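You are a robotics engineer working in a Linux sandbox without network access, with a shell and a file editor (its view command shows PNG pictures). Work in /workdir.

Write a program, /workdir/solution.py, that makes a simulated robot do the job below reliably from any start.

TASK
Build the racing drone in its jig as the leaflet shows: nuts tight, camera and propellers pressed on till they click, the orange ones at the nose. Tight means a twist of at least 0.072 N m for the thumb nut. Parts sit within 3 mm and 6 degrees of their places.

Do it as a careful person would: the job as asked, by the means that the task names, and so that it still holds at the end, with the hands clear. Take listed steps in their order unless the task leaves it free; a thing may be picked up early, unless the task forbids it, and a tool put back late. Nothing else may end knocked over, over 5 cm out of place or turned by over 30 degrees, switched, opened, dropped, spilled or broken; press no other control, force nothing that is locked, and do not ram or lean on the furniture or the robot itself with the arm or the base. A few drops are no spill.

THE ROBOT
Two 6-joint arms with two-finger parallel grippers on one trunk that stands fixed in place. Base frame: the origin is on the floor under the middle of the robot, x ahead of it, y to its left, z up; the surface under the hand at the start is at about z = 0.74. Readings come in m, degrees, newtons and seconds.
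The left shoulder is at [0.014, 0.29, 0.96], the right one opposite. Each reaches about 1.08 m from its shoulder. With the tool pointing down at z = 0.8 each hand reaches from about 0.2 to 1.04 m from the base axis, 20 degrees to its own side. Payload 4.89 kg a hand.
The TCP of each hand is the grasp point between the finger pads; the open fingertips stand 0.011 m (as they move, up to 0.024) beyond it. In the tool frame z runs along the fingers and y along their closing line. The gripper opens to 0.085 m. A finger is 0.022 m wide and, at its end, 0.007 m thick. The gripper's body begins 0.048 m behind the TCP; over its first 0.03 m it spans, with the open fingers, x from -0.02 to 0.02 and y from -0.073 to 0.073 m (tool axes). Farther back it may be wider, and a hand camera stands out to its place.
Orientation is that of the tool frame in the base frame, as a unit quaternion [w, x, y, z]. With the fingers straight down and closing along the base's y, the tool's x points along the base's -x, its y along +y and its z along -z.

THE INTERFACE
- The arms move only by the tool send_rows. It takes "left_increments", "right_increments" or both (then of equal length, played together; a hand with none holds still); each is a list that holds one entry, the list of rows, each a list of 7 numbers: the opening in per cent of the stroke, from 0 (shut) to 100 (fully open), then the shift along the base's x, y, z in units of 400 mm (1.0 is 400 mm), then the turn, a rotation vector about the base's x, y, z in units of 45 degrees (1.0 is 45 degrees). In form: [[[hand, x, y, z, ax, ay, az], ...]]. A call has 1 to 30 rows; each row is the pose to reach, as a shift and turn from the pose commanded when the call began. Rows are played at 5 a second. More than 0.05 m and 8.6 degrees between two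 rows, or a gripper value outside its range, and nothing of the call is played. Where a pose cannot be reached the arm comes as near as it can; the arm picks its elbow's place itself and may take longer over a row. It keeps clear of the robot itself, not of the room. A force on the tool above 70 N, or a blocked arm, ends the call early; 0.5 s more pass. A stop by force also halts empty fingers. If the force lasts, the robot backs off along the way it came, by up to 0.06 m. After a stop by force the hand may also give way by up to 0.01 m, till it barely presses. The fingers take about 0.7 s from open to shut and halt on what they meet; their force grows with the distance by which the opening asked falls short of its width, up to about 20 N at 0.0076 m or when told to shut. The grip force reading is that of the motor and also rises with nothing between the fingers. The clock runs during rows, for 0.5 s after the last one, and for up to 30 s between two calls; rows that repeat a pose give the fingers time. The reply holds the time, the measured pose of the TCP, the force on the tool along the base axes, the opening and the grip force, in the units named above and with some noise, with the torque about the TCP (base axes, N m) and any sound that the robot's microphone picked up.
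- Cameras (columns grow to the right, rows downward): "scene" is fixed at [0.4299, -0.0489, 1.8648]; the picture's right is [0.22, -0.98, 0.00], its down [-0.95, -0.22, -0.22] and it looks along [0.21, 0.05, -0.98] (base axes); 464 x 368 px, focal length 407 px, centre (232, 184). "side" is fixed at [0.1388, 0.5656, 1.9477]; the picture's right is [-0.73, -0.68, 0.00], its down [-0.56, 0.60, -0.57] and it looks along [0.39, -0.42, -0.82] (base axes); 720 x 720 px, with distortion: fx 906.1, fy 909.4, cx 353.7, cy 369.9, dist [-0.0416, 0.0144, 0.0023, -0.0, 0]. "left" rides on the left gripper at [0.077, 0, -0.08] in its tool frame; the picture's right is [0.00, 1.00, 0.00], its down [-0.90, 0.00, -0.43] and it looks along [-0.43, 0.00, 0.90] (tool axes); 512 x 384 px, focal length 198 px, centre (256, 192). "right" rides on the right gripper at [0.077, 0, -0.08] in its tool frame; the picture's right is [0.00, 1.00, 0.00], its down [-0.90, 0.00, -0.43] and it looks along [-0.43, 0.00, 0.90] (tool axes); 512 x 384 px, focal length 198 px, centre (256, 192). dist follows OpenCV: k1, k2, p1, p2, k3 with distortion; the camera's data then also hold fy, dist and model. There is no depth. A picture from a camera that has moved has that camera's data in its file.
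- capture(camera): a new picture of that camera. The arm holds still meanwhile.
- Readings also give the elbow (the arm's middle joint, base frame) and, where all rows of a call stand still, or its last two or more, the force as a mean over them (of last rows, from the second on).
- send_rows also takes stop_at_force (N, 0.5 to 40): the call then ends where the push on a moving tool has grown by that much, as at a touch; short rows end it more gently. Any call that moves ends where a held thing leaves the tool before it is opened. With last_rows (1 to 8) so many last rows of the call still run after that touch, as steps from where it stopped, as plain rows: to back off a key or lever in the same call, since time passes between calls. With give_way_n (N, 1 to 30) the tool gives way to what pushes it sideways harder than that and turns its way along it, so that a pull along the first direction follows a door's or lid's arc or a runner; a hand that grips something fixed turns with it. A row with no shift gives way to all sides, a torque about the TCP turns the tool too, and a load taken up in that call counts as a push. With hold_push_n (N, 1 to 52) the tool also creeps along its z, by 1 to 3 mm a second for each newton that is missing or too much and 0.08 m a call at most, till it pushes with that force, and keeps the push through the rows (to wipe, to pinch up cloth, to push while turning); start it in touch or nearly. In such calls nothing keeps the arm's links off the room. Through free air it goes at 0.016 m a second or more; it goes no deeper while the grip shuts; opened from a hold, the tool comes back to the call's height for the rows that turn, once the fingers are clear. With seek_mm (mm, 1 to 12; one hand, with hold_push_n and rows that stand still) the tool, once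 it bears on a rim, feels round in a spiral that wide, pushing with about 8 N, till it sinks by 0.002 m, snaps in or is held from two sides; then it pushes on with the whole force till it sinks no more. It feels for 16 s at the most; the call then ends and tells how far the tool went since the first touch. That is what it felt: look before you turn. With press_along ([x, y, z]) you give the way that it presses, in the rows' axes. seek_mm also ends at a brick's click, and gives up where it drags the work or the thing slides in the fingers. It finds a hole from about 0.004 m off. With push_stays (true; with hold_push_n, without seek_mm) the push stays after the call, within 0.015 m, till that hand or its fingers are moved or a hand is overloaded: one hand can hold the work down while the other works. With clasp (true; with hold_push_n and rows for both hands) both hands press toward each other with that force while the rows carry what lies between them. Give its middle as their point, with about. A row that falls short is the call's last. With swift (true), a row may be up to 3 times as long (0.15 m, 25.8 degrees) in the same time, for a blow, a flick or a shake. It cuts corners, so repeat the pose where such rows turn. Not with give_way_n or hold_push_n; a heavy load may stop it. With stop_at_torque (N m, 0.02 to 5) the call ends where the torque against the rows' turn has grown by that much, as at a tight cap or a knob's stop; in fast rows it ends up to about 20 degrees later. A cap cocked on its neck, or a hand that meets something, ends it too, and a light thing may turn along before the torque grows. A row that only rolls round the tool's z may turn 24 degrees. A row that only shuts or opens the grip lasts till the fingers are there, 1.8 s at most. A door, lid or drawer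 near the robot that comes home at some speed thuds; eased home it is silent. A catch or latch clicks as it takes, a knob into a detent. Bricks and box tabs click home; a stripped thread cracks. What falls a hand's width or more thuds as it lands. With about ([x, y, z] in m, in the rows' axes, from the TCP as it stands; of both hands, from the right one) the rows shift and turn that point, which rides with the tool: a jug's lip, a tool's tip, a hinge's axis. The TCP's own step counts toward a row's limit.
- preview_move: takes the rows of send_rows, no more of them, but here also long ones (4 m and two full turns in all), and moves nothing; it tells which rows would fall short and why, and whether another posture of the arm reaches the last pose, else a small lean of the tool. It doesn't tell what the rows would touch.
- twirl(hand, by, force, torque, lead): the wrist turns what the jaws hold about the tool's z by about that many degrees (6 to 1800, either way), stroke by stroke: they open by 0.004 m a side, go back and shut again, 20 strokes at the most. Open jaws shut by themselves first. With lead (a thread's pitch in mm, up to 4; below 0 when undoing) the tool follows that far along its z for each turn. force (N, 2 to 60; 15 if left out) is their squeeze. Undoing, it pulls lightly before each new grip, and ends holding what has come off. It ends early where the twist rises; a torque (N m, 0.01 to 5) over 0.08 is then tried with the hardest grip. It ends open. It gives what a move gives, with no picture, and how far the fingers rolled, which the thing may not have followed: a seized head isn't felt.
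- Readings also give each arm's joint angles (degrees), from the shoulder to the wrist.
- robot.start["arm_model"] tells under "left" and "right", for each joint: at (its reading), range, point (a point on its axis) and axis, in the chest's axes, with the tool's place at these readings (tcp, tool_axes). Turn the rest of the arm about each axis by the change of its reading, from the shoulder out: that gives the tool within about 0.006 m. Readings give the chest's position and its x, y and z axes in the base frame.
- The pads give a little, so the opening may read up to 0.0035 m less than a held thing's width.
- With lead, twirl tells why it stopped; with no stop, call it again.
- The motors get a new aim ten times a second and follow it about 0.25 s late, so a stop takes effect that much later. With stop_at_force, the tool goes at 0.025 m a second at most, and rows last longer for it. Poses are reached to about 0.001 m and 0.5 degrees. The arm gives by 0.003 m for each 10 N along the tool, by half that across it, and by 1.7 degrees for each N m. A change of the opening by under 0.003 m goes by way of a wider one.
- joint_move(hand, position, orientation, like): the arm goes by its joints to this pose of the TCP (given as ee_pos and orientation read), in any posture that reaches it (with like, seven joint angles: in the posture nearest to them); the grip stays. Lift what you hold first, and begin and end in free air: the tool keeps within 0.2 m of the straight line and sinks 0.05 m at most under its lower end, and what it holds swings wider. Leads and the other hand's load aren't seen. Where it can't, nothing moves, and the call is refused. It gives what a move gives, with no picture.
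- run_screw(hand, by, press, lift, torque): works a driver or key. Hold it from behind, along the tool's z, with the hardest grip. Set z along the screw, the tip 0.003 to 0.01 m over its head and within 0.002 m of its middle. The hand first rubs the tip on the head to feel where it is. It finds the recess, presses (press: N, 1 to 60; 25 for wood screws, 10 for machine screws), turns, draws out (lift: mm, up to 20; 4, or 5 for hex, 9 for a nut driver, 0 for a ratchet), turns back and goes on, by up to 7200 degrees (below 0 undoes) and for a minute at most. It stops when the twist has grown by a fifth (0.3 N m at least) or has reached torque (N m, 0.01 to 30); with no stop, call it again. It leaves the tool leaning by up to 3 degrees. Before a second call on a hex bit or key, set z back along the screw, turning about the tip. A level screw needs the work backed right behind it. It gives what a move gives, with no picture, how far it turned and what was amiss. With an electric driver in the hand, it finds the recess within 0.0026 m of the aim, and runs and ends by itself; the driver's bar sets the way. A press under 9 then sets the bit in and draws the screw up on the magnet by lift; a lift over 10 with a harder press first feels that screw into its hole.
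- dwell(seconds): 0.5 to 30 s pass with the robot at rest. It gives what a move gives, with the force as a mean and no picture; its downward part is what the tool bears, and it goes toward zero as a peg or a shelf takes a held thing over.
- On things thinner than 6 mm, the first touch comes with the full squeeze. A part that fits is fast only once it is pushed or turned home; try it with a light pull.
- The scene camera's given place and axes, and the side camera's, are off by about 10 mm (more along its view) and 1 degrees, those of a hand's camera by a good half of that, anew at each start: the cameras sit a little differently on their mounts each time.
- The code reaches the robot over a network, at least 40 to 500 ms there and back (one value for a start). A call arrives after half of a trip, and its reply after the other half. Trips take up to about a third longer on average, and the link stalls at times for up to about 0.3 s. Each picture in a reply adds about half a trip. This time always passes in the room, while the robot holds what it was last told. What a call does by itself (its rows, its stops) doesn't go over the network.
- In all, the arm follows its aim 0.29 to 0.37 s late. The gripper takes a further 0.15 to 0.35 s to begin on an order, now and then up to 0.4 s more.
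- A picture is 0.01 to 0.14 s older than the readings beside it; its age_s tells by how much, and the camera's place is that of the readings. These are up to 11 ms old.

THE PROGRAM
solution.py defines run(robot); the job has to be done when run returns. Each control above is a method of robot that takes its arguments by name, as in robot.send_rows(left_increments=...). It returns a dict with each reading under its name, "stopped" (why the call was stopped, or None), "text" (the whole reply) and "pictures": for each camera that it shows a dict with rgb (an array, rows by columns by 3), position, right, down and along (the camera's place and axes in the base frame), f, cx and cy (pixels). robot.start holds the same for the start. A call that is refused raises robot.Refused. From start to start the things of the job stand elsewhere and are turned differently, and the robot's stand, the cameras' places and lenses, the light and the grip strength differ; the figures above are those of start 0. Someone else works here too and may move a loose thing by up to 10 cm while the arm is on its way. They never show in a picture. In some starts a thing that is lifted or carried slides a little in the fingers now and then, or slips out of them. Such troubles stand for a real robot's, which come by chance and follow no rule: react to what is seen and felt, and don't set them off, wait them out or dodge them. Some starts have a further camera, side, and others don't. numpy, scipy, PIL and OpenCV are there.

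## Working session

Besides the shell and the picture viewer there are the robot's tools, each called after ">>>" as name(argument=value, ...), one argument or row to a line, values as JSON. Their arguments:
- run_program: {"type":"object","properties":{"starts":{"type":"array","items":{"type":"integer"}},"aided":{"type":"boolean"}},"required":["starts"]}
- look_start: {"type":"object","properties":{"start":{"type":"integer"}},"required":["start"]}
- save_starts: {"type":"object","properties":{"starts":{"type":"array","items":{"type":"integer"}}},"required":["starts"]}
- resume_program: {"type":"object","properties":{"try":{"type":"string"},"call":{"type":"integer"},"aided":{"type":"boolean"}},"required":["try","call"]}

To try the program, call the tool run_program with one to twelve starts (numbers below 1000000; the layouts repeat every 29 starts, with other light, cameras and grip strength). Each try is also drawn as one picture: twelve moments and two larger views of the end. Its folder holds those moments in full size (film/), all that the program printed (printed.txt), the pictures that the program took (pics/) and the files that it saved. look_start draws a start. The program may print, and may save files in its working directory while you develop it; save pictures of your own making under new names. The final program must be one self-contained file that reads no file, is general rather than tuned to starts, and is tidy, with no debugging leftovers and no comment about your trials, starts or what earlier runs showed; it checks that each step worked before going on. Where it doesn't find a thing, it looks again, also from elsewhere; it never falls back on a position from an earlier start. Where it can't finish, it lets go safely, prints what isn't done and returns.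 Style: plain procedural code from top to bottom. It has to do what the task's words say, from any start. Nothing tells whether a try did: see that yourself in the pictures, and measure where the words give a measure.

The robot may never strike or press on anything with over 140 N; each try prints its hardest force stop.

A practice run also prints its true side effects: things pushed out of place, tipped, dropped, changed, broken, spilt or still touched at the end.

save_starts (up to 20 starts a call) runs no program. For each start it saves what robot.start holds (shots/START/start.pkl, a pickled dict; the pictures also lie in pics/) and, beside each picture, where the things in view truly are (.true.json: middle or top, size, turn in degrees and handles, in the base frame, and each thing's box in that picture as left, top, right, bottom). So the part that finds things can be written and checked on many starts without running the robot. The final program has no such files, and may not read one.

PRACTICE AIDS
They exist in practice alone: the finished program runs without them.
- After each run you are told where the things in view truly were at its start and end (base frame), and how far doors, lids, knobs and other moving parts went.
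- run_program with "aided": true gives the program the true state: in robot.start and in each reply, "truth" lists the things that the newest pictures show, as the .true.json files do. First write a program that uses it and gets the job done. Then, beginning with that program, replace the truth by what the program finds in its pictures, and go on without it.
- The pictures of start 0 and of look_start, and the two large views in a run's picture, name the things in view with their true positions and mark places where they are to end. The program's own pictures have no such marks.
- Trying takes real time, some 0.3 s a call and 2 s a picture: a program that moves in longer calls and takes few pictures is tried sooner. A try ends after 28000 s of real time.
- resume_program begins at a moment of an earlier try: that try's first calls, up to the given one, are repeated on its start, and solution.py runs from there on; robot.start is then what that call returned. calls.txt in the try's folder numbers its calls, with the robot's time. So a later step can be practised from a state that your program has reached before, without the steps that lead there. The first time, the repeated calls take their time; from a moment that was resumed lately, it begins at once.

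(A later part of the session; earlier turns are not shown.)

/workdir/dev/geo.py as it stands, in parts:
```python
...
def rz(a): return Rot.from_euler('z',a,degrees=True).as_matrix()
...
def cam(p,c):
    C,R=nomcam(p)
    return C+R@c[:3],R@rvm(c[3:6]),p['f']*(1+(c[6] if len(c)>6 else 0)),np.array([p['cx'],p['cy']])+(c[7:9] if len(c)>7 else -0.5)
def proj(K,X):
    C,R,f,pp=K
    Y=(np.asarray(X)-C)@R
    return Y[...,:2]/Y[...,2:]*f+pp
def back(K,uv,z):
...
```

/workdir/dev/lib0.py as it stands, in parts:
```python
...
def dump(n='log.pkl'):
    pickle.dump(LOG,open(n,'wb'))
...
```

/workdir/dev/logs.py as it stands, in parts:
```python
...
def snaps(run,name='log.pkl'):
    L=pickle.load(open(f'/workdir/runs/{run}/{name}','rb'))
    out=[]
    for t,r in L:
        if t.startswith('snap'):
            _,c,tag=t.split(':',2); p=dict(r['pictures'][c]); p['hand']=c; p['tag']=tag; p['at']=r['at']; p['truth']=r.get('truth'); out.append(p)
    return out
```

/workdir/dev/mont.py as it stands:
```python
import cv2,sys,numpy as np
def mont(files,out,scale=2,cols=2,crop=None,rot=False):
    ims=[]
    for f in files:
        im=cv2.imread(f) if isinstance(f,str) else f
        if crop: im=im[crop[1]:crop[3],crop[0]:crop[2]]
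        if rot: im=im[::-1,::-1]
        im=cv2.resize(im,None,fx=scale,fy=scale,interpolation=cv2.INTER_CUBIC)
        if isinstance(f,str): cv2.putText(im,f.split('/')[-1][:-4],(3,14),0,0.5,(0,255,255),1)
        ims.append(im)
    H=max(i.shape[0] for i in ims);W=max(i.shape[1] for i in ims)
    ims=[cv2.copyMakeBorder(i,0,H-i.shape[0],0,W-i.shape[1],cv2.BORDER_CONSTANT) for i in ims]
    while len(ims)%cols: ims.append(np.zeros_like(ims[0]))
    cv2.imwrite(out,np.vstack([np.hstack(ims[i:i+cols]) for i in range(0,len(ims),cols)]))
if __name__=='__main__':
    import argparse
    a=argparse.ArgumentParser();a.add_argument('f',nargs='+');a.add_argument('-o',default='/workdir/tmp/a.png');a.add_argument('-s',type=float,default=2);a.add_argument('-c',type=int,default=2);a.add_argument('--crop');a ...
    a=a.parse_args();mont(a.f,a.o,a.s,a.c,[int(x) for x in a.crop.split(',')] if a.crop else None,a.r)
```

View /workdir/tmp/a.png

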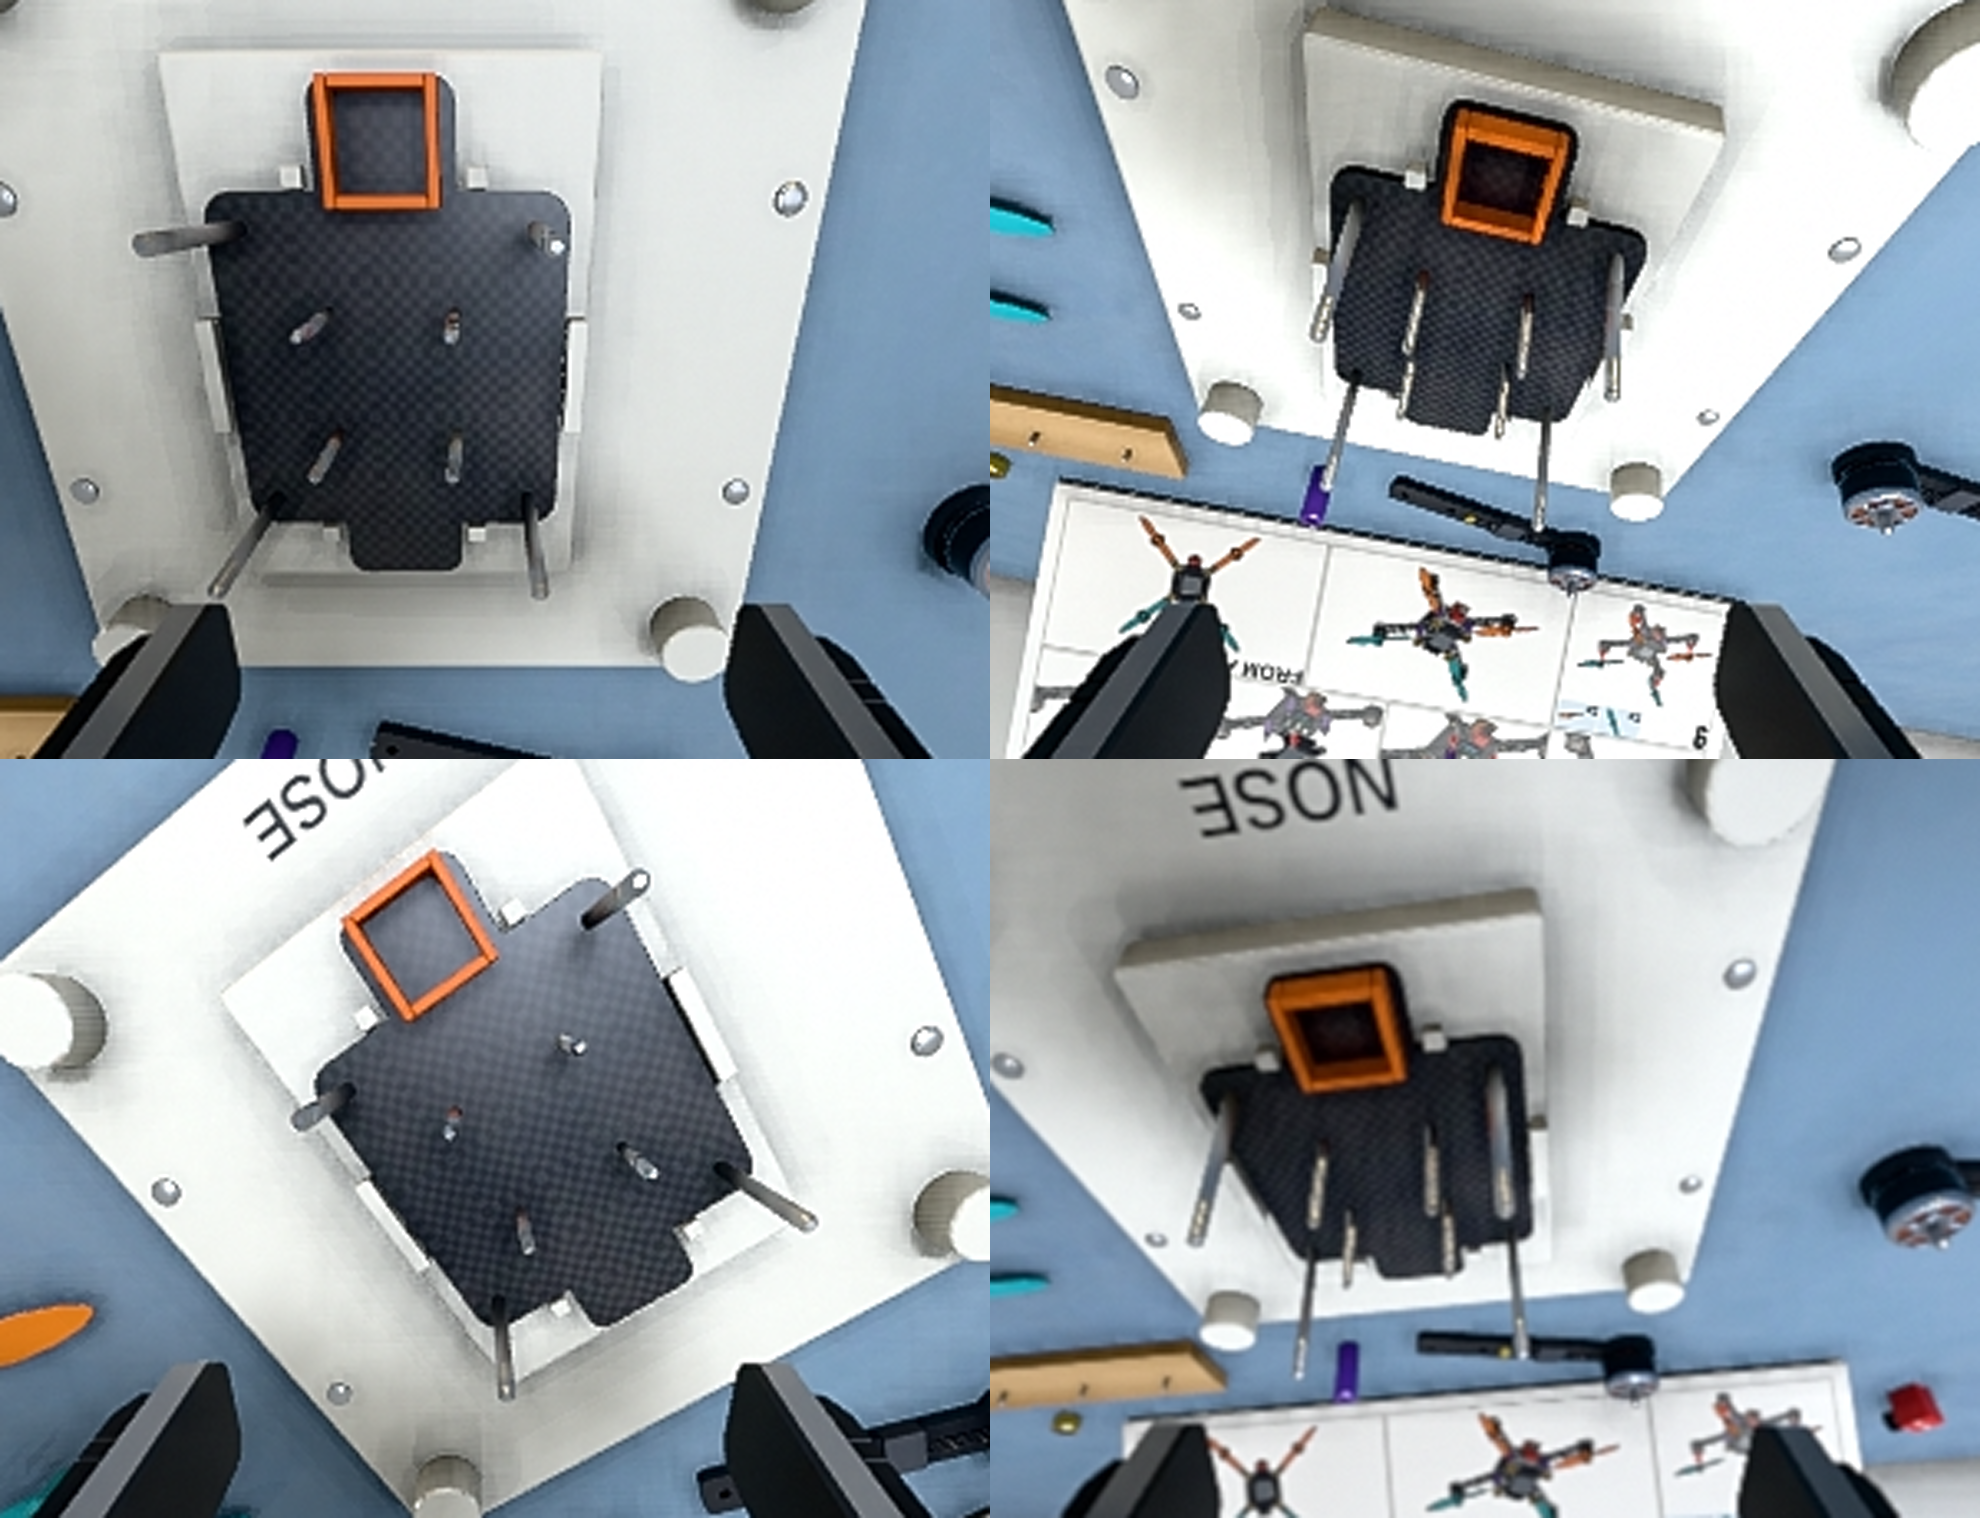

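```bash
cd /workdir; cat > dev/fitdev.py <<'E'
import sys; sys.path.insert(0,'/workdir/dev')
from geo import *
np.set_printoptions(suppress=True,linewidth=170,precision=3)
# all model lengths in mm
def rect(x0,x1,y0,y1): return np.array([[x0,y0],[x1,y0],[x1,y1],[x0,y1]],float)
def ngon(x,y,r,n=24): a=np.arange(n)*2*np.pi/n; return np.c_[x+r*np.cos(a),y+r*np.sin(a)]
def line(a,b,n,nrm,m=0.08):
    a=np.array(a,float);b=np.array(b,float);t=np.linspace(m,1-m,n)[:,None]
    return a+t*(b-a),np.tile((b-a)/np.linalg.norm(b-a),(n,1)),np.tile(nrm,(n,1))
def rim(poly,z0,z1,eye,n,kind,m=0.1,sides=None):
    out=[]
    for i in (sides if sides is not None else range(len(poly))):
        a,b=poly[i],poly[(i+1)%len(poly)]; t=(b-a)/np.linalg.norm(b-a); nr=np.array([t[1],-t[0],0])
        face=(eye[:2]-a)@nr[:2]>0
        if kind=='far' and face: continue
        if kind=='near' and not face: continue
        if kind=='bot' and not face: continue
        z=z0 if face and kind in('sil','bot') else z1
        out.append(line([*a,z],[*b,z],n,nr,m))
    return out
def ring(x,y,r,z0,z1,eye,n,kind):
    a=np.arange(n)*2*np.pi/n; N=np.c_[np.cos(a),np.sin(a),0*a]; P=N*r+[x,y,z1]; T=np.c_[-N[:,1],N[:,0],0*a]
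    face=((eye-P)*N).sum(1)>0
    if kind=='sil': P[face,2]=z0
    k=~face if kind=='far' else face if kind=='near' else np.ones(n,bool)
    return [(P[k],T[k],N[k])]
def walls(x,y,r,z0,z1,eye,n):
    d=eye[:2]-[x,y]; L=np.linalg.norm(d)
    if L<3*r: return []
    a0=np.arctan2(d[1],d[0]); out=[]
    for s in(-1,1):
        a=a0+s*np.arccos(r/L); nr=np.array([np.cos(a),np.sin(a),0]); c=np.array([x,y,0])+r*nr
        out.append(line(c+[0,0,z0],c+[0,0,z1],n,nr))
    return out
def hidden(P,eye,solids):
    hid=np.zeros(len(P),bool); D=eye-P; D/=np.linalg.norm(D,axis=1)[:,None]
    for poly,z0,z1 in solids:
        e=np.roll(poly,-1,0)-poly; n=np.c_[e[:,1],-e[:,0],0*e[:,0]]; n/=np.linalg.norm(n,axis=1)[:,None]
        off=(n[:,:2]*poly).sum(1); n=np.vstack([n,[0,0,1],[0,0,-1]]); off=np.r_[off,z1,-z0]-0.15
        a=off-P@n.T; b=D@n.T; b[np.abs(b)<1e-9]=1e-9; t=a/b
        hid|=np.maximum(np.where(b<0,t,-1e9).max(1),0)<np.where(b>0,t,1e9).min(1)
    return hid
def chan(p,name):
    ch=p.setdefault('ch',{})
    if name not in ch:
        im=p['rgb'].astype(np.float32); r,g,b=im[...,0],im[...,1],im[...,2]
        ch[name]={'v':lambda:(r+g+b)/3,'k':lambda:-(r+g+b)/3,'r':lambda:r,'o':lambda:r-b,'y':lambda:(r+g)/2-b,'p':lambda:(r+b)/2-g,'t':lambda:g-r,'b':lambda:b-r,'rg':lambda:r-g,'a':lambda:(r+g+b)/3}[name]()
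    return ch[name]
def fingers(uv):
    u=np.abs(uv[:,0]-256); v=uv[:,1]
    return (v>325)|((u>62)&(v>208)&(v>208+(u-105)*0.5))
def seek(img,uv,nrm,rng,absol=False):
    s=np.arange(-rng-1,rng+1.01,0.5)
    q=uv[:,None]+s[None,:,None]*nrm[:,None]; t=np.c_[-nrm[:,1],nrm[:,0]][:,None]
    v=sum(map_coordinates(img,[(q+k*t)[...,1],(q+k*t)[...,0]],order=1,mode='nearest') for k in(-1,0,1))/3
    g=(v[:,:-2]-v[:,2:])
    if absol: g=np.abs(g)
    g=(g[:,:-2]+2*g[:,1:-1]+g[:,2:])/4; s=s[2:-2]
    i=np.argmax(g*np.exp(-0.5*(s/(rng*1.0))**2),1); ok=(i>0)&(i<len(s)-1); i=np.clip(i,1,len(s)-2); k=np.arange(len(g))
    a,b,c=g[k,i-1],g[k,i],g[k,i+1]; den=np.minimum(a-2*b+c,-1e-6); d=np.clip(0.5*(a-c)/den,-1,1)
    return s[i]+0.5*d,np.where(ok,b,0)
def fit(views,model,par,free,rngs=(8,5,3,2,2),verbose=True,thr=6):
    """par: dict; camera corrections par['L0'..'L8'], par['R0'..]; pose x,y,z,yaw (mm, deg)"""
    def K(p,q):
        h=p['hand'][0].upper(); c=np.array([q.get(h+str(i),0.) for i in range(9)])
        return cam(p,np.r_[c[:3]/1000,np.radians(c[3:6]),c[6]/100,c[7:9]-0.5])
    def pts(p,q,eye):
        E,sol=model(q,eye)
        P=np.vstack([e[0] for c,es in E for e in es]);T=np.vstack([e[1] for c,es in E for e in es]);N=np.vstack([e[2] for c,es in E for e in es])
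        ch=np.concatenate([[c]*len(e[0]) for c,es in E for e in es]); return P,T,N,ch,sol
    W=lambda P,q:(P@rz(q['yaw']).T+[q['x'],q['y'],q['z']])/1000
    for rng in rngs:
        obs=[]
        for p in views:
            k=K(p,par); eye=rz(par['yaw']).T@(k[0]*1000-[par['x'],par['y'],par['z']])
            P,T,N,ch,sol=pts(p,par,eye)
            uv=proj(k,W(P,par)); t=proj(k,W(P+0.1*T,par))-uv; t/=np.linalg.norm(t,axis=1)[:,None]+1e-12; n=np.c_[t[:,1],-t[:,0]]
            n*=np.sign(((proj(k,W(P+0.1*N,par))-uv)*n).sum(1))[:,None]
            ok=~hidden(P,eye,sol)&~fingers(uv)&(uv>3).all(1)&(uv<[508,380]).all(1)&(((W(P,par)-k[0])@k[1])[:,2]>0.02)
            d=np.zeros(len(P));st=d.copy()
            for c in set(ch):
                m=(ch==c)&ok
                if m.any(): d[m],st[m]=seek(chan(p,c.split(':')[0]),uv[m],n[m],rng,c[0]=='a')
            ok&=st>thr
            obs.append((p,eye,ok,(uv+d[:,None]*n)[ok],n[ok],ch[ok],uv))
        def res(x):
            q=dict(par,**dict(zip(free,x)))
            return np.concatenate([((proj(K(p,q),W(pts(p,q,eye)[0][ok],q))-m)*n).sum(1) for p,eye,ok,m,n,c,_ in obs])
        s=least_squares(res,[par.get(f,0.) for f in free],loss='cauchy',f_scale=max(0.25,rng/8),max_nfev=8,diff_step=None,x_scale='jac')
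        par=dict(par,**dict(zip(free,s.x)))
    r=s.fun; C=np.concatenate([o[5] for o in obs])
    if verbose:
        sd=np.sqrt(np.diag(np.linalg.pinv(s.jac.T@s.jac)))*0.3
        print(' '.join(f'{f}={par[f]:.2f}({e:.2f})' for f,e in zip(free,sd)))
        print({str(c):(int((C==c).sum()),round(float(np.median(r[C==c])),2),round(float(np.median(np.abs(r[C==c]))),2)) for c in sorted(set(C))})
        i=0;o=[]
        for ob in obs: n=ob[2].sum(); o.append(round(float(np.median(np.abs(r[i:i+n]))),2) if n else None); i+=n
        print(o)
    return par,obs
def draw(obs,out,scale=4,cols=2,size=None):
    from mont import mont
    ims=[]
    for p,eye,ok,m,n,c,uv in obs:
        if not ok.any(): continue
        lo=np.clip(uv[ok].min(0)-10,0,None).astype(int);hi=(uv[ok].max(0)+10).astype(int)
        im=p['rgb'][lo[1]:hi[1],lo[0]:hi[0],::-1]; sc=size/max(im.shape[:2]) if size else scale
        im=cv2.resize(im,None,fx=sc,fy=sc,interpolation=cv2.INTER_CUBIC)
        for q in (uv[ok]-lo+0.5)*sc-0.5: cv2.circle(im,(int(round(q[0])),int(round(q[1]))),1,(0,255,0),-1)
        ims.append(im)
    mont(ims,out,1,cols)
E
cat > dev/f_jig.py <<'E'
from fitdev import *; from logs import *
import pickle
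P=snaps('005_start0'); V=[p for p in P if p['tag']=='jig']
def m1(q,eye):
    a=q['a']; return [('r',rim(rect(-a,a,-a,a),0,8,eye,14,'far',0.2)),('r:n',rim(rect(-a,a,-a,a),0,8,eye,14,'near',0.2)),
      ('k:b',rim(rect(-q['b'],q['b'],-q['b'],q['b']),18,q['bz'],eye,3,'far',0.3,(0,2))),('o',rim(rect(q['sx']-q['s'],q['sx']+q['s'],-q['s'],q['s']),0,q['sz'],eye,5,'far'))],[]
par=dict(x=763,y=-28,z=740,yaw=0,a=108,b=42,bz=21,sx=-48,s=12.5,sz=30)
cal=[h+str(i) for h in 'LR' for i in range(6)]
def m0(q,eye): return m1(q,eye)[0][:2],[]
par,obs=fit(V,m0,par,['x','y','yaw','a']+cal,(16,12,8,5))
par,obs=fit(V,m1,par,['x','y','z','yaw','a','b','bz','sx','s','sz']+cal,(5,3,2,2))
draw(obs[::3],'/workdir/tmp/a.png',cols=4,size=480)
pickle.dump(par,open('/workdir/tmp/par1.pkl','wb'))
E
cd dev; time python3 f_jig.py
```

```text
x=766.84(0.03) y=-29.20(0.03) yaw=-0.44(0.04) a=106.39(0.11) L0=0.73(0.27) L1=-2.83(0.15) L2=11.26(0.20) L3=-0.48(0.03) L4=-0.79(0.06) L5=0.18(0.04) R0=0.07(0.15) R1=4.69(0.18) R2=3.87(0.21) R3=-0.21(0.04) R4=-0.29(0.03) R5=0.35(0.04)
{'r': (1097, -0.0, 0.23), 'r:n': (30, -1.87, 1.87)}
[0.18, 0.16, 0.11, 0.26, 0.27, 0.4, 0.41, 0.24, 0.08, 0.15, 0.2, 0.17, 0.1, 0.35, 0.25, 0.46, 0.23, 0.42, 0.1, 0.59, 1.29, 0.18, 0.41, 0.31]Traceback (most recent call last):
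  File "/workdir/dev/f_jig.py", line 11, in <module>
    par,obs=fit(V,m1,par,['x','y','z','yaw','a','b','bz','sx','s','sz']+cal,(5,3,2,2))
            ~~~^^^^^^^^^^^^^^^^^^^^^^^^^^^^^^^^^^^^^^^^^^^^^^^^^^^^^^^^^^^^^^^^^^^^^^^
  File "/workdir/dev/fitdev.py", line 89, in fit
    s=least_squares(res,[par.get(f,0.) for f in free],loss='cauchy',f_scale=max(0.25,rng/8),max_nfev=8,diff_step=None,x_scale='jac')
    return func(*args, **kwargs)
    result = trf(vector_fun.fun, vector_fun.jac, x0, f0, J0, lb, ub, ftol, xtol,
                 gtol, max_nfev, x_scale, loss_function, tr_solver,
                 tr_options.copy(), verbose, callback=callback_wrapped)
    return trf_no_bounds(
        fun, jac, x0, f0, J0, ftol, xtol, gtol, max_nfev, x_scale,
        loss_function, tr_solver, tr_options, verbose, callback=callback)
    f_new = fun(x_new)
    self._update_fun()
    ~~~~~~~~~~~~~~~~^^
    self.f = self.fun_wrapped(xp_copy(self.x))
             ~~~~~~~~~~~~~~~~^^^^^^^^^^^^^^^^^
    return np.atleast_1d(self.fun(x))
                         ~~~~~~~~^^^
    return self.f(x, *self.args, **self.kwargs)
           ~~~~~~^^^^^^^^^^^^^^^^^^^^^^^^^^^^^^
  File "/workdir/dev/fitdev.py", line 88, in res
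    return np.concatenate([((proj(K(p,q),W(pts(p,q,eye)[0][ok],q))-m)*n).sum(1) for p,eye,ok,m,n,c,_ in obs])
                                           ~~~~~~~~~~~~~~~^^^^
IndexError: boolean index did not match indexed array along axis 0; size of axis is 72 but size of corresponding boolean axis is 77

real	0m10.946s
user	0m13.253s
sys	0m0.224s
```

```bash
cd /workdir/dev; python3 - <<'E'
s=open('fitdev.py').read()
a=s.index("        s=least_squares"); b=s.index("    if verbose:")
s=s[:a]+"""        x=np.array([par.get(f,0.) for f in free]); r0=res(x); J=np.array([(res(x+1e-5*e)-r0)/1e-5 for e in np.eye(len(x))]).T
        dx=np.zeros(len(x))
        for it in range(12):
            r=r0+J@dx; w=1/(1+(r/(max(0.25,rng/8)*(3 if it<2 else 1)))**2); H=J.T@(J*w[:,None])+1e-2*np.eye(len(x)); dx=-np.linalg.solve(H,J.T@(w*r0))
        par=dict(par,**dict(zip(free,x+dx)))
    r=r0+J@dx; C=np.concatenate([o[5] for o in obs])
"""+s[b:].replace("np.linalg.pinv(s.jac.T@s.jac)","np.linalg.pinv(H)")
open('fitdev.py','w').write(s)
E
sed -i 's/(16,12,8,5)/(20,16,12,12,8,5)/' f_jig.py; time python3 f_jig.py
```

```text
x=766.84(0.02) y=-29.20(0.02) yaw=-0.44(0.04) a=106.39(0.08) L0=0.77(0.18) L1=-2.84(0.12) L2=11.26(0.15) L3=-0.49(0.03) L4=-0.79(0.04) L5=0.18(0.03) R0=0.07(0.14) R1=4.69(0.15) R2=3.87(0.15) R3=-0.21(0.03) R4=-0.29(0.03) R5=0.35(0.03)
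{'r': (1097, -0.0, 0.23), 'r:n': (30, -1.88, 1.88)}
[0.19, 0.16, 0.11, 0.26, 0.27, 0.4, 0.42, 0.24, 0.08, 0.15, 0.2, 0.17, 0.1, 0.35, 0.25, 0.46, 0.23, 0.42, 0.09, 0.59, 1.3, 0.18, 0.41, 0.31]
x=766.77(0.03) y=-29.11(0.03) z=739.31(0.07) yaw=-0.37(0.04) a=106.31(0.09) b=41.72(0.09) bz=25.46(0.22) sx=-50.14(0.06) s=12.44(0.04) sz=32.59(0.12) L0=1.16(0.16) L1=-4.27(0.12) L2=11.91(0.16) L3=-0.70(0.03) L4=-0.87(0.04) L5=0.17(0.04) R0=0.39(0.09) R1=4.20(0.12) R2=4.59(0.17) R3=-0.23(0.02) R4=-0.32(0.03) R5=0.25(0.04)
{'k:b': (104, -0.06, 0.41), 'o': (275, -0.02, 0.2), 'r': (1096, -0.01, 0.23), 'r:n': (29, -1.0, 1.0)}
[0.17, 0.22, 0.09, 0.26, 0.29, 0.24, 0.33, 0.23, 0.09, 0.14, 0.12, 0.2, 0.11, 0.44, 0.26, 0.53, 0.4, 0.54, 0.21, 0.6, 1.1, 0.21, 0.55, 0.16]
real	0m6.892s
user	0m6.794s
sys	0m0.269s
```

View /workdir/tmp/a.png

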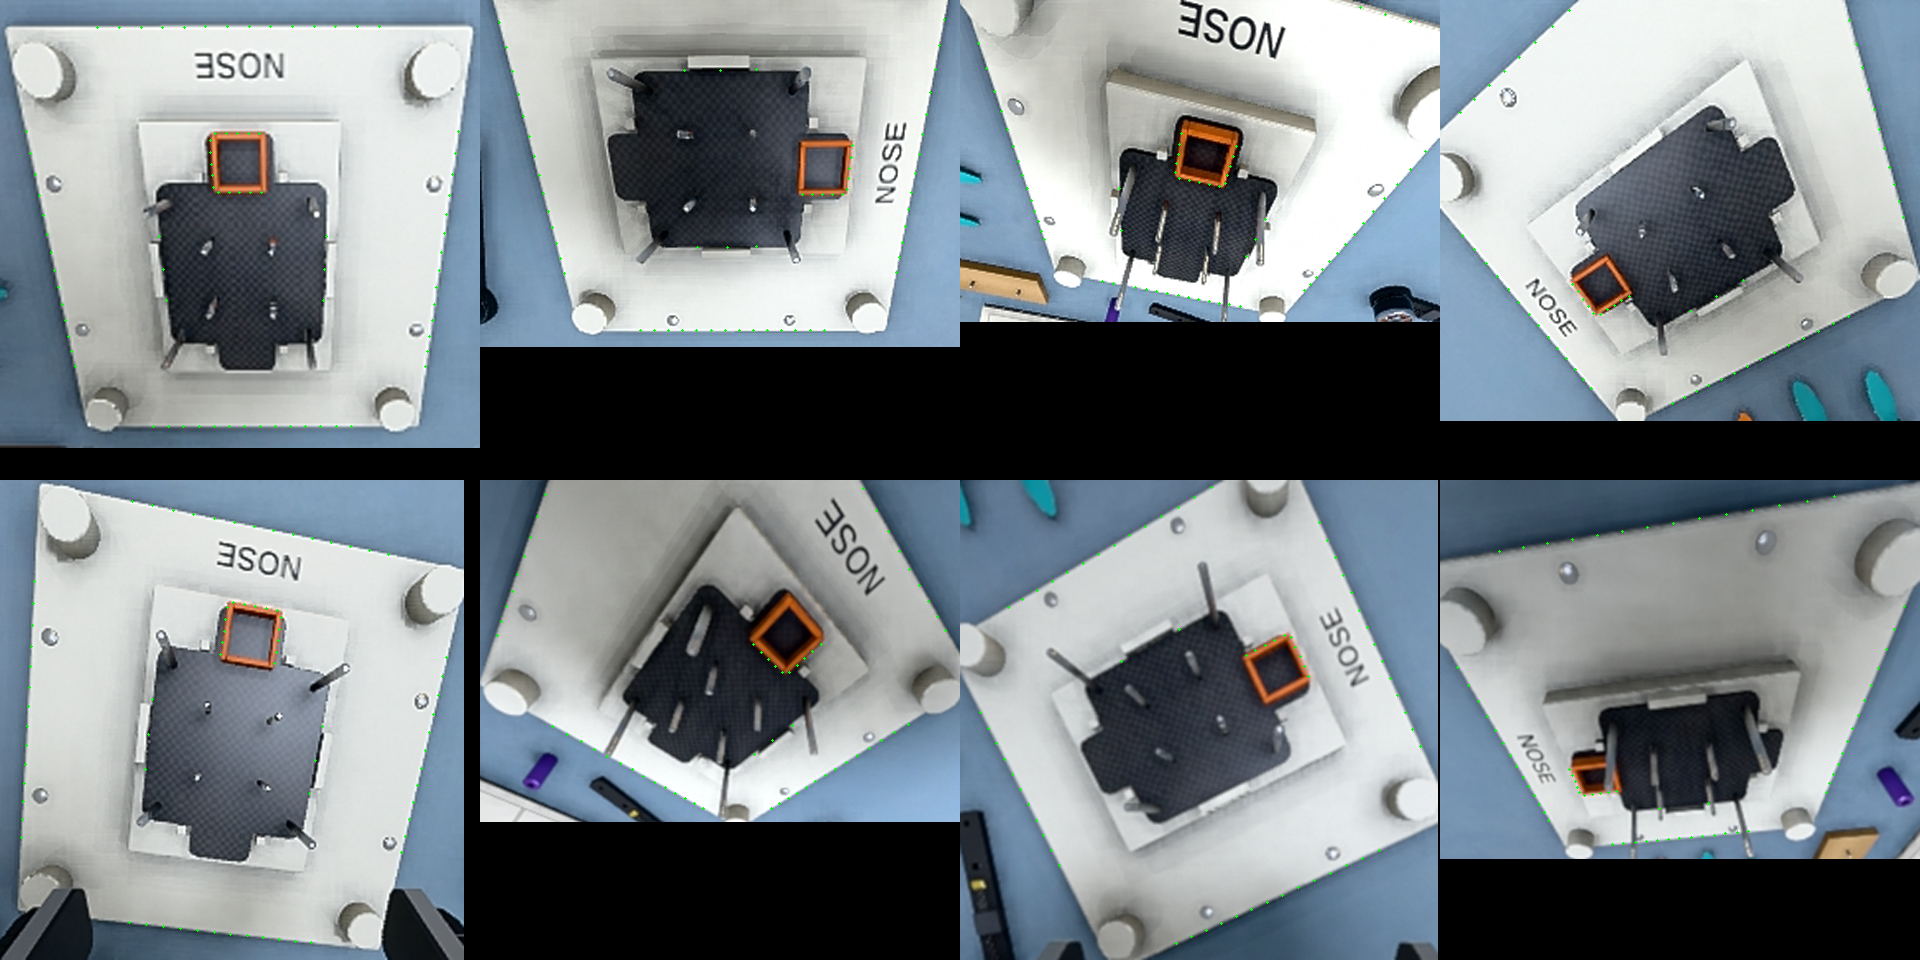

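```bash
cd /workdir/dev; python3 - <<'E'
s=open('geo.py').read()
s=s.replace("""    C,R,f,pp=K
    Y=(np.asarray(X)-C)@R
    return Y[...,:2]/Y[...,2:]*f+pp""","""    C,R,f,pp=K[:4]
    Y=(np.asarray(X)-C)@R
    y=Y[...,:2]/Y[...,2:]
    if len(K)>4: y=y*(1+K[4]*np.minimum((y**2).sum(-1),4))[...,None]
    return y*f+pp""").replace("(c[7:9] if len(c)>7 else -0.5)","(c[7:9] if len(c)>7 else -0.5),(c[9] if len(c)>9 else 0)").replace("    C,R,f,pp=K\n","    C,R,f,pp=K[:4]\n")
open('geo.py','w').write(s)
s=open('fitdev.py').read()
s=s.replace("for i in range(9)])","for i in range(10)])").replace("c[7:9]-0.5])","c[7:9]-0.5,c[9]/100])")
open('fitdev.py','w').write(s)
E
cat > f_jig.py <<'E'
from fitdev import *; from logs import *
import pickle
P=snaps('005_start0'); V=[p for p in P if p['tag']=='jig']
def m1(q,eye):
    a=q['a'];b=q['a2']; return [('r',rim(rect(-a,a,-b,b),0,8,eye,14,'far',0.2)),
      ('o',rim(rect(q['sx']-q['s'],q['sx']+q['s'],-q['s'],q['s']),0,q['sz'],eye,5,'far'))],[]
par=pickle.load(open('/workdir/tmp/par1.pkl','rb')); par['a2']=par['a']
for n in (6,7,9,10):
    cal=[h+str(i) for h in 'LR' for i in range(n)]
    par2,obs=fit(V,m1,par,['x','y','z','yaw','a','a2','sx','s','sz']+cal,(5,3,2,2))
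E
python3 f_jig.py
```

```text
x=766.79(0.03) y=-29.12(0.03) z=739.47(0.08) yaw=-0.36(0.04) a=106.28(0.09) a2=106.24(0.09) sx=-50.16(0.06) s=12.42(0.04) sz=32.47(0.12) L0=0.53(0.18) L1=-4.27(0.13) L2=11.75(0.17) L3=-0.71(0.03) L4=-0.73(0.04) L5=0.20(0.04) R0=0.32(0.10) R1=4.22(0.12) R2=4.52(0.17) R3=-0.24(0.02) R4=-0.29(0.03) R5=0.24(0.04)
{'o': (275, -0.02, 0.21), 'r': (1097, -0.01, 0.23)}
[0.15, 0.21, 0.09, 0.25, 0.25, 0.24, 0.33, 0.24, 0.09, 0.11, 0.14, 0.2, 0.11, 0.37, 0.27, 0.52, 0.42, 0.5, 0.19, 0.3, 1.0, 0.29, 0.38, 0.14]
x=766.80(0.03) y=-29.08(0.03) z=739.44(0.08) yaw=-0.35(0.04) a=106.15(0.10) a2=106.09(0.10) sx=-50.16(0.06) s=12.39(0.04) sz=32.56(0.13) L0=0.36(0.18) L1=-4.13(0.13) L2=9.93(0.29) L3=-0.68(0.03) L4=-0.72(0.04) L5=0.17(0.04) L6=1.01(0.15) R0=0.28(0.10) R1=4.15(0.12) R2=3.90(0.21) R3=-0.24(0.02) R4=-0.27(0.03) R5=0.23(0.04) R6=0.51(0.11)
{'o': (275, -0.03, 0.19), 'r': (1095, -0.02, 0.22)}
[0.18, 0.24, 0.13, 0.23, 0.3, 0.19, 0.34, 0.16, 0.08, 0.09, 0.13, 0.14, 0.11, 0.49, 0.46, 0.46, 0.11, 0.36, 0.17, 0.49, 0.54, 0.28, 0.37, 0.12]
x=766.67(0.03) y=-28.96(0.03) z=738.97(0.08) yaw=-0.28(0.04) a=105.51(0.10) a2=105.49(0.11) sx=-49.73(0.07) s=12.37(0.04) sz=32.74(0.13) L0=1.56(0.19) L1=-3.82(0.16) L2=12.98(0.31) L3=-0.82(0.04) L4=-0.71(0.05) L5=0.10(0.04) L6=0.26(0.16) L7=1.06(0.21) L8=1.22(0.21) R0=0.54(0.11) R1=4.45(0.13) R2=3.50(0.21) R3=-0.67(0.05) R4=-0.27(0.03) R5=0.17(0.04) R6=1.15(0.12) R7=0.13(0.14) R8=2.37(0.22)
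{'o': (275, 0.02, 0.19), 'r': (1095, 0.0, 0.17)}
[0.23, 0.45, 0.07, 0.15, 0.29, 0.27, 0.19, 0.12, 0.11, 0.11, 0.09, 0.06, 0.11, 0.52, 0.34, 0.4, 0.25, 0.25, 0.12, 0.52, 1.5, 0.26, 0.45, 0.07]
x=766.77(0.03) y=-28.94(0.03) z=738.86(0.08) yaw=-0.24(0.04) a=106.03(0.11) a2=106.01(0.11) sx=-50.03(0.07) s=12.34(0.04) sz=32.99(0.13) L0=-0.16(0.18) L1=-2.62(0.17) L2=9.08(0.34) L3=-0.09(0.08) L4=-0.80(0.06) L5=0.11(0.04) L6=0.87(0.16) L7=-0.98(0.20) L8=-0.47(0.26) L9=2.83(0.22) R0=0.46(0.11) R1=4.41(0.15) R2=3.54(0.28) R3=-0.70(0.09) R4=-0.24(0.03) R5=0.13(0.03) R6=0.80(0.12) R7=0.13(0.14) R8=2.21(0.31) R9=-0.25(0.15)
{'o': (272, -0.04, 0.18), 'r': (1095, -0.0, 0.17)}
[0.16, 0.27, 0.1, 0.14, 0.29, 0.19, 0.18, 0.12, 0.1, 0.12, 0.07, 0.06, 0.11, 0.16, 0.37, 0.24, 0.36, 0.34, 0.21, 0.46, 0.54, 0.13, 0.62, 0.31]
```

```bash
cd /workdir/dev; cat > f_jig.py <<'E'
from fitdev import *; from logs import *
import pickle
P=snaps('005_start0'); V=[p for p in P if p['tag']=='jig']
def m1(q,eye):
    a=q['a'];b=q['a2']; return [('r',rim(rect(-a,a,-b,b),0,8,eye,30,'far',0.2)),
      ('o',rim(rect(q['sx']-q['s'],q['sx']+q['s'],-q['s'],q['s']),0,q['sz'],eye,8,'far'))],[]
par=pickle.load(open('/workdir/tmp/par1.pkl','rb')); par['a2']=par['a']
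cal=[h+str(i) for h in 'LR' for i in range(6)]
par,obs=fit(V,m1,par,['x','y','z','yaw','a','a2','sx','s','sz']+cal,(5,3,2,2))
ims=[]
for p,eye,ok,m,n,c,uv in obs:
    im=(p['rgb'][:,:,::-1]*0.6).astype(np.uint8).copy()
    r=((m-uv[ok])*n).sum(1)
    for a,b in zip(m,m+n*r[:,None]*20): cv2.line(im,tuple(np.round(a).astype(int).tolist()),tuple(np.round(b).astype(int).tolist()),(0,255,255),1)
    ims.append(im[:300])
from mont import mont
mont(ims,'/workdir/tmp/a.png',0.95,4)
E
python3 f_jig.py
```

```text
x=766.80(0.02) y=-29.12(0.02) z=739.49(0.05) yaw=-0.36(0.03) a=106.32(0.06) a2=106.29(0.06) sx=-50.19(0.04) s=12.43(0.03) sz=32.50(0.09) L0=0.62(0.13) L1=-4.24(0.10) L2=11.64(0.12) L3=-0.71(0.02) L4=-0.75(0.03) L5=0.17(0.03) R0=0.29(0.07) R1=4.24(0.09) R2=4.43(0.12) R3=-0.24(0.02) R4=-0.29(0.02) R5=0.25(0.03)
{'o': (440, -0.03, 0.2), 'r': (2358, -0.01, 0.22)}
[0.15, 0.2, 0.08, 0.24, 0.23, 0.25, 0.34, 0.21, 0.09, 0.12, 0.14, 0.19, 0.11, 0.39, 0.23, 0.53, 0.4, 0.52, 0.2, 0.31, 1.02, 0.26, 0.19, 0.15]
```

View /workdir/tmp/a.png

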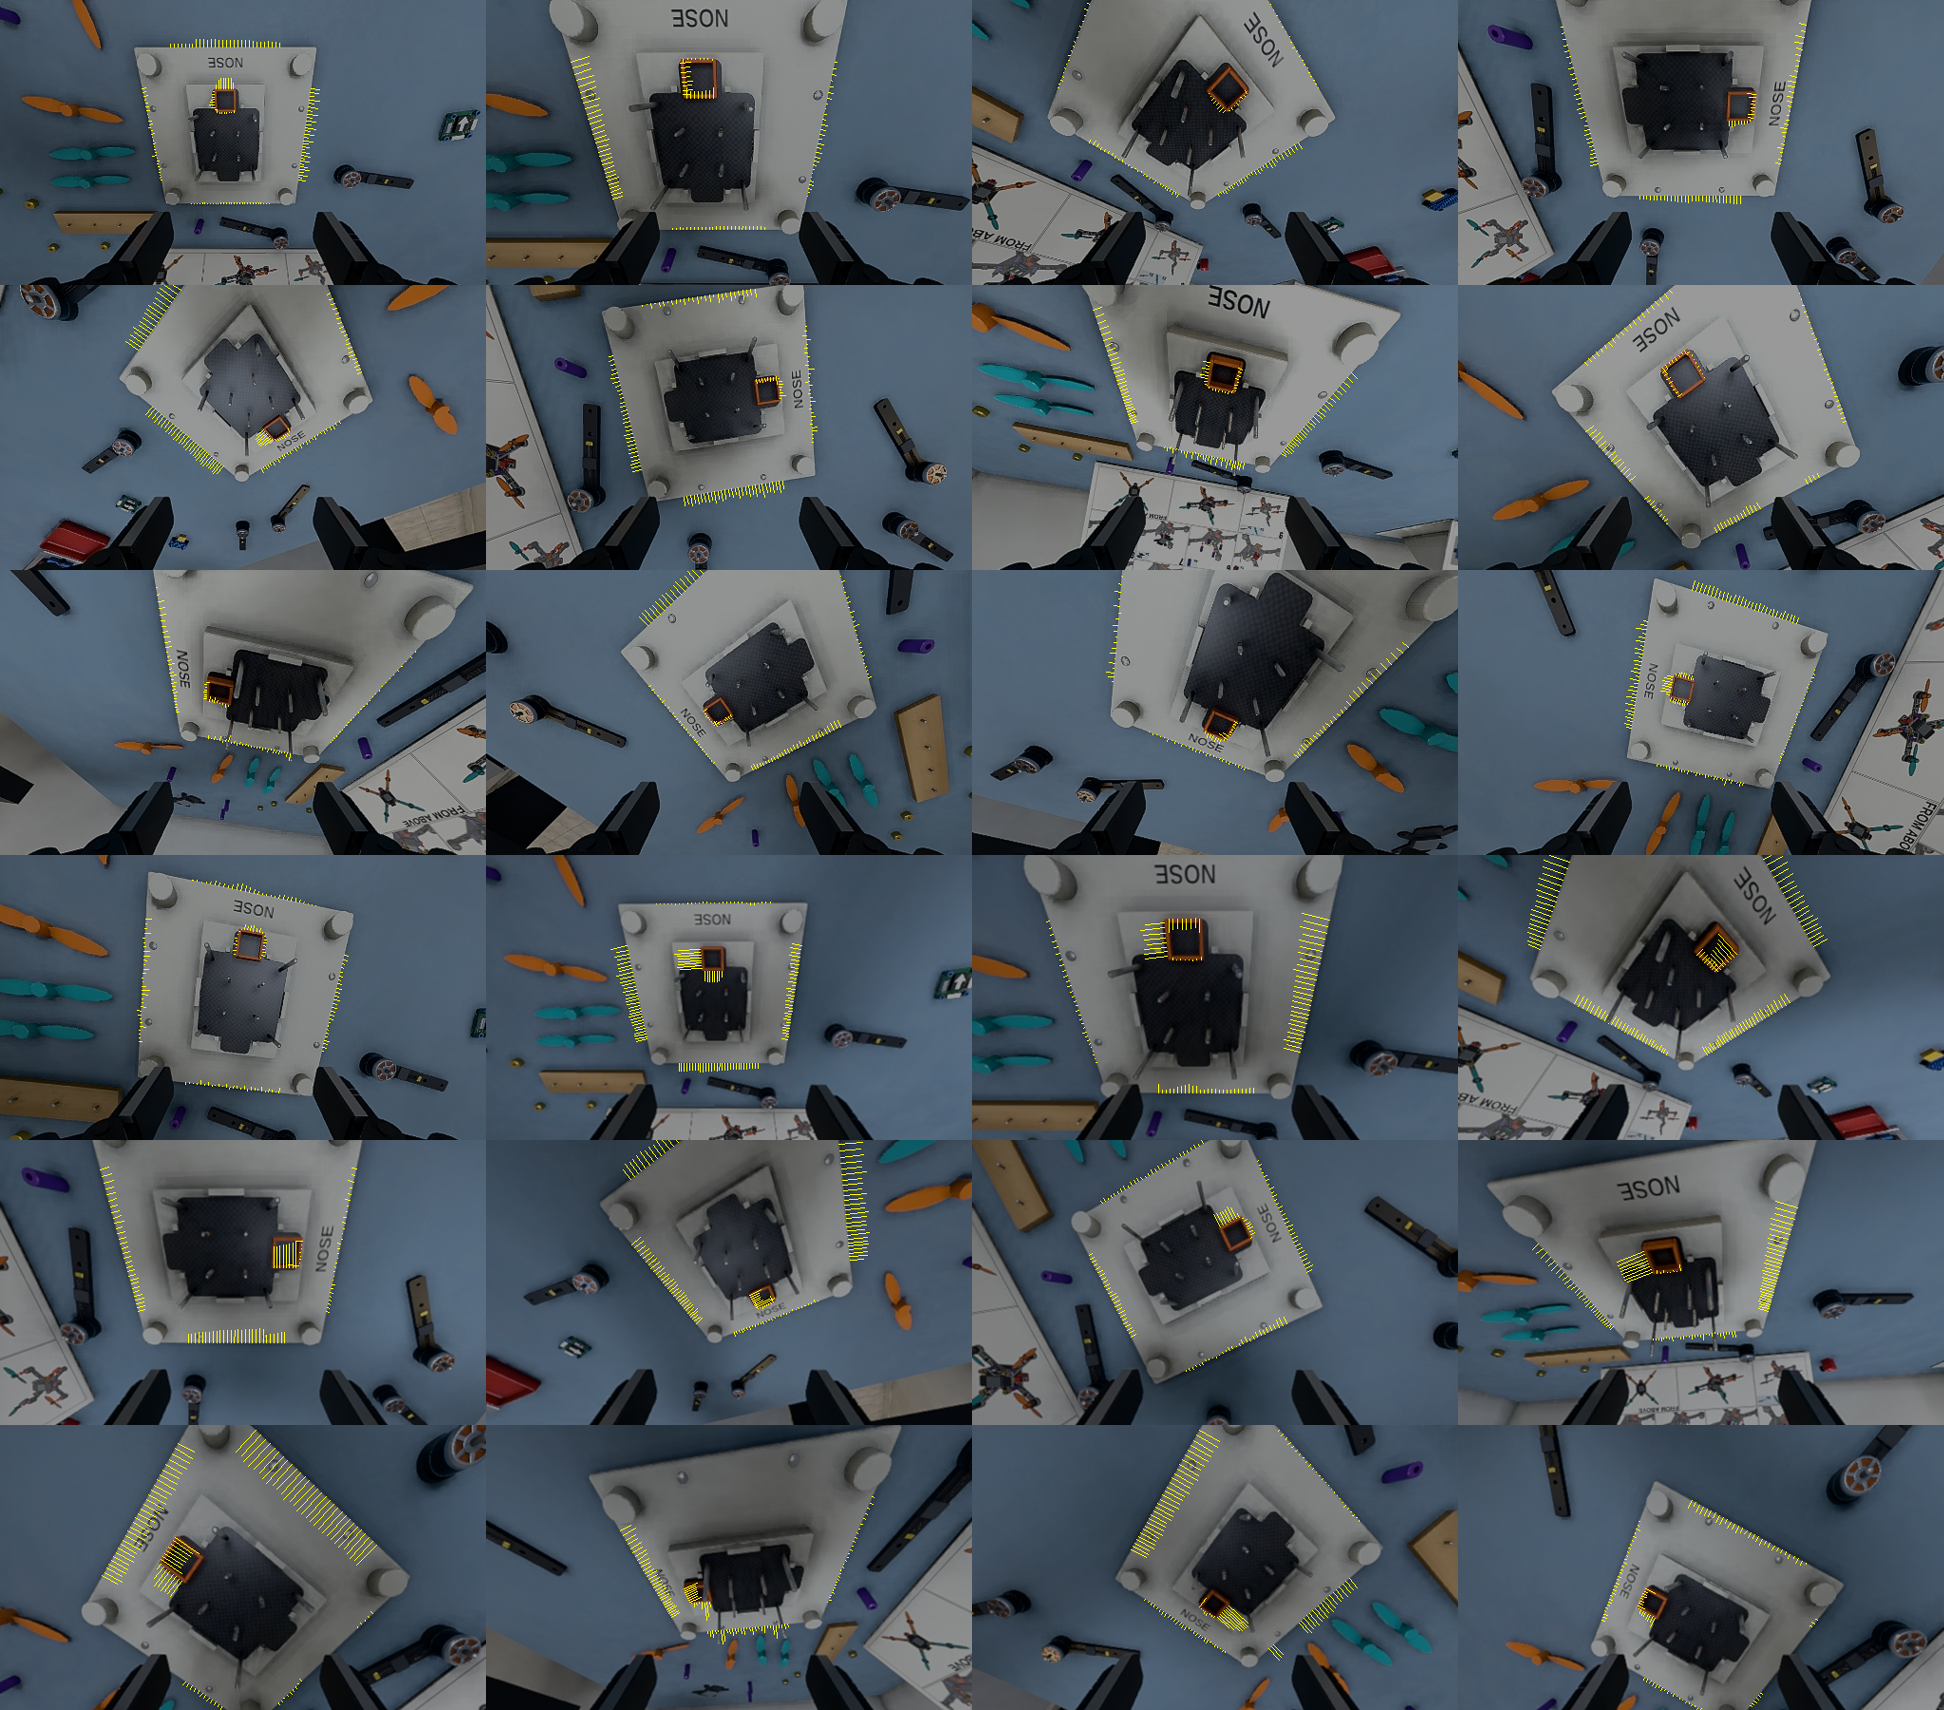

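```bash
cd /workdir/dev; cat > f_jig.py <<'E'
from fitdev import *; from logs import *
import pickle
P=snaps('005_start0'); 
def m1(q,eye):
    a=q['a'];b=q['a2']; return [('r',rim(rect(-a,a,-b,b),0,8,eye,30,'far',0.2)),
      ('o',rim(rect(q['sx']-q['s'],q['sx']+q['s'],-q['s'],q['s']),0,q['sz'],eye,8,'far'))],[]
par=pickle.load(open('/workdir/tmp/par1.pkl','rb')); par['a2']=par['a']
for h in 'LR':
  V=[p for p in P if p['tag']=='jig' and p['hand'][0]==h.lower()]
  for n in (6,7,10):
    cal=[h+str(i) for i in range(n)]
    par2,obs=fit(V,m1,par,['x','y','z','yaw','a','a2','sx','s','sz']+cal,(5,3,2,2,2))
E
python3 f_jig.py
```

```text
x=766.96(0.02) y=-30.22(0.02) z=738.51(0.07) yaw=-0.29(0.04) a=107.85(0.07) a2=107.83(0.07) sx=-50.58(0.06) s=12.76(0.06) sz=32.94(0.15) L0=0.35(0.09) L1=-3.49(0.09) L2=9.58(0.14) L3=-0.59(0.02) L4=-0.73(0.02) L5=0.19(0.03)
{'o': (184, -0.02, 0.22), 'r': (1065, -0.01, 0.08)}
[0.06, 0.06, 0.14, 0.07, 0.09, 0.13, 0.16, 0.08, 0.16, 0.06, 0.09]
x=767.00(0.03) y=-30.26(0.03) z=738.54(0.07) yaw=-0.25(0.04) a=108.01(0.09) a2=107.98(0.09) sx=-50.67(0.06) s=12.71(0.05) sz=33.06(0.15) L0=0.26(0.09) L1=-3.40(0.09) L2=9.73(0.15) L3=-0.58(0.02) L4=-0.70(0.03) L5=0.16(0.03) L6=-0.24(0.08)
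{'o': (184, -0.03, 0.22), 'r': (1065, -0.01, 0.08)}
[0.04, 0.06, 0.13, 0.08, 0.12, 0.15, 0.16, 0.09, 0.13, 0.07, 0.07]
x=767.03(0.03) y=-30.29(0.03) z=738.43(0.08) yaw=-0.25(0.04) a=107.95(0.11) a2=107.92(0.11) sx=-50.61(0.07) s=12.65(0.05) sz=33.17(0.15) L0=0.27(0.09) L1=-3.51(0.10) L2=10.31(0.19) L3=-0.73(0.04) L4=-0.68(0.03) L5=0.15(0.03) L6=-0.31(0.10) L7=0.08(0.10) L8=0.50(0.17) L9=-0.40(0.09)
{'o': (184, -0.02, 0.21), 'r': (1065, -0.0, 0.08)}
[0.04, 0.05, 0.13, 0.08, 0.12, 0.15, 0.17, 0.1, 0.13, 0.05, 0.07]
x=767.10(0.02) y=-28.88(0.02) z=739.35(0.07) yaw=-0.12(0.03) a=107.55(0.07) a2=107.53(0.07) sx=-50.79(0.05) s=12.60(0.03) sz=32.82(0.12) R0=0.34(0.07) R1=5.11(0.10) R2=2.29(0.14) R3=-0.21(0.02) R4=-0.21(0.02) R5=0.01(0.03)
{'o': (256, -0.03, 0.16), 'r': (1291, -0.0, 0.09)}
[0.11, 0.05, 0.08, 0.09, 0.17, 0.11, 0.09, 0.07, 0.12, 0.13, 0.1, 0.06, 0.12]
x=767.11(0.02) y=-28.88(0.02) z=739.35(0.07) yaw=-0.12(0.03) a=107.58(0.08) a2=107.56(0.09) sx=-50.80(0.05) s=12.60(0.03) sz=32.82(0.12) R0=0.34(0.07) R1=5.12(0.10) R2=2.32(0.14) R3=-0.21(0.02) R4=-0.21(0.02) R5=0.01(0.03) R6=-0.04(0.08)
{'o': (256, -0.03, 0.16), 'r': (1291, -0.0, 0.09)}
[0.11, 0.06, 0.08, 0.09, 0.17, 0.11, 0.09, 0.06, 0.11, 0.13, 0.1, 0.06, 0.12]
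x=767.06(0.03) y=-28.86(0.02) z=739.24(0.07) yaw=-0.12(0.03) a=107.33(0.12) a2=107.31(0.12) sx=-50.69(0.07) s=12.58(0.04) sz=32.84(0.12) R0=0.34(0.07) R1=5.12(0.12) R2=2.30(0.21) R3=-0.30(0.07) R4=-0.21(0.02) R5=0.01(0.03) R6=0.16(0.10) R7=-0.04(0.09) R8=0.51(0.24) R9=0.03(0.12)
{'o': (256, -0.02, 0.15), 'r': (1291, -0.0, 0.08)}
[0.12, 0.05, 0.07, 0.08, 0.15, 0.12, 0.07, 0.06, 0.09, 0.14, 0.1, 0.06, 0.12]
```

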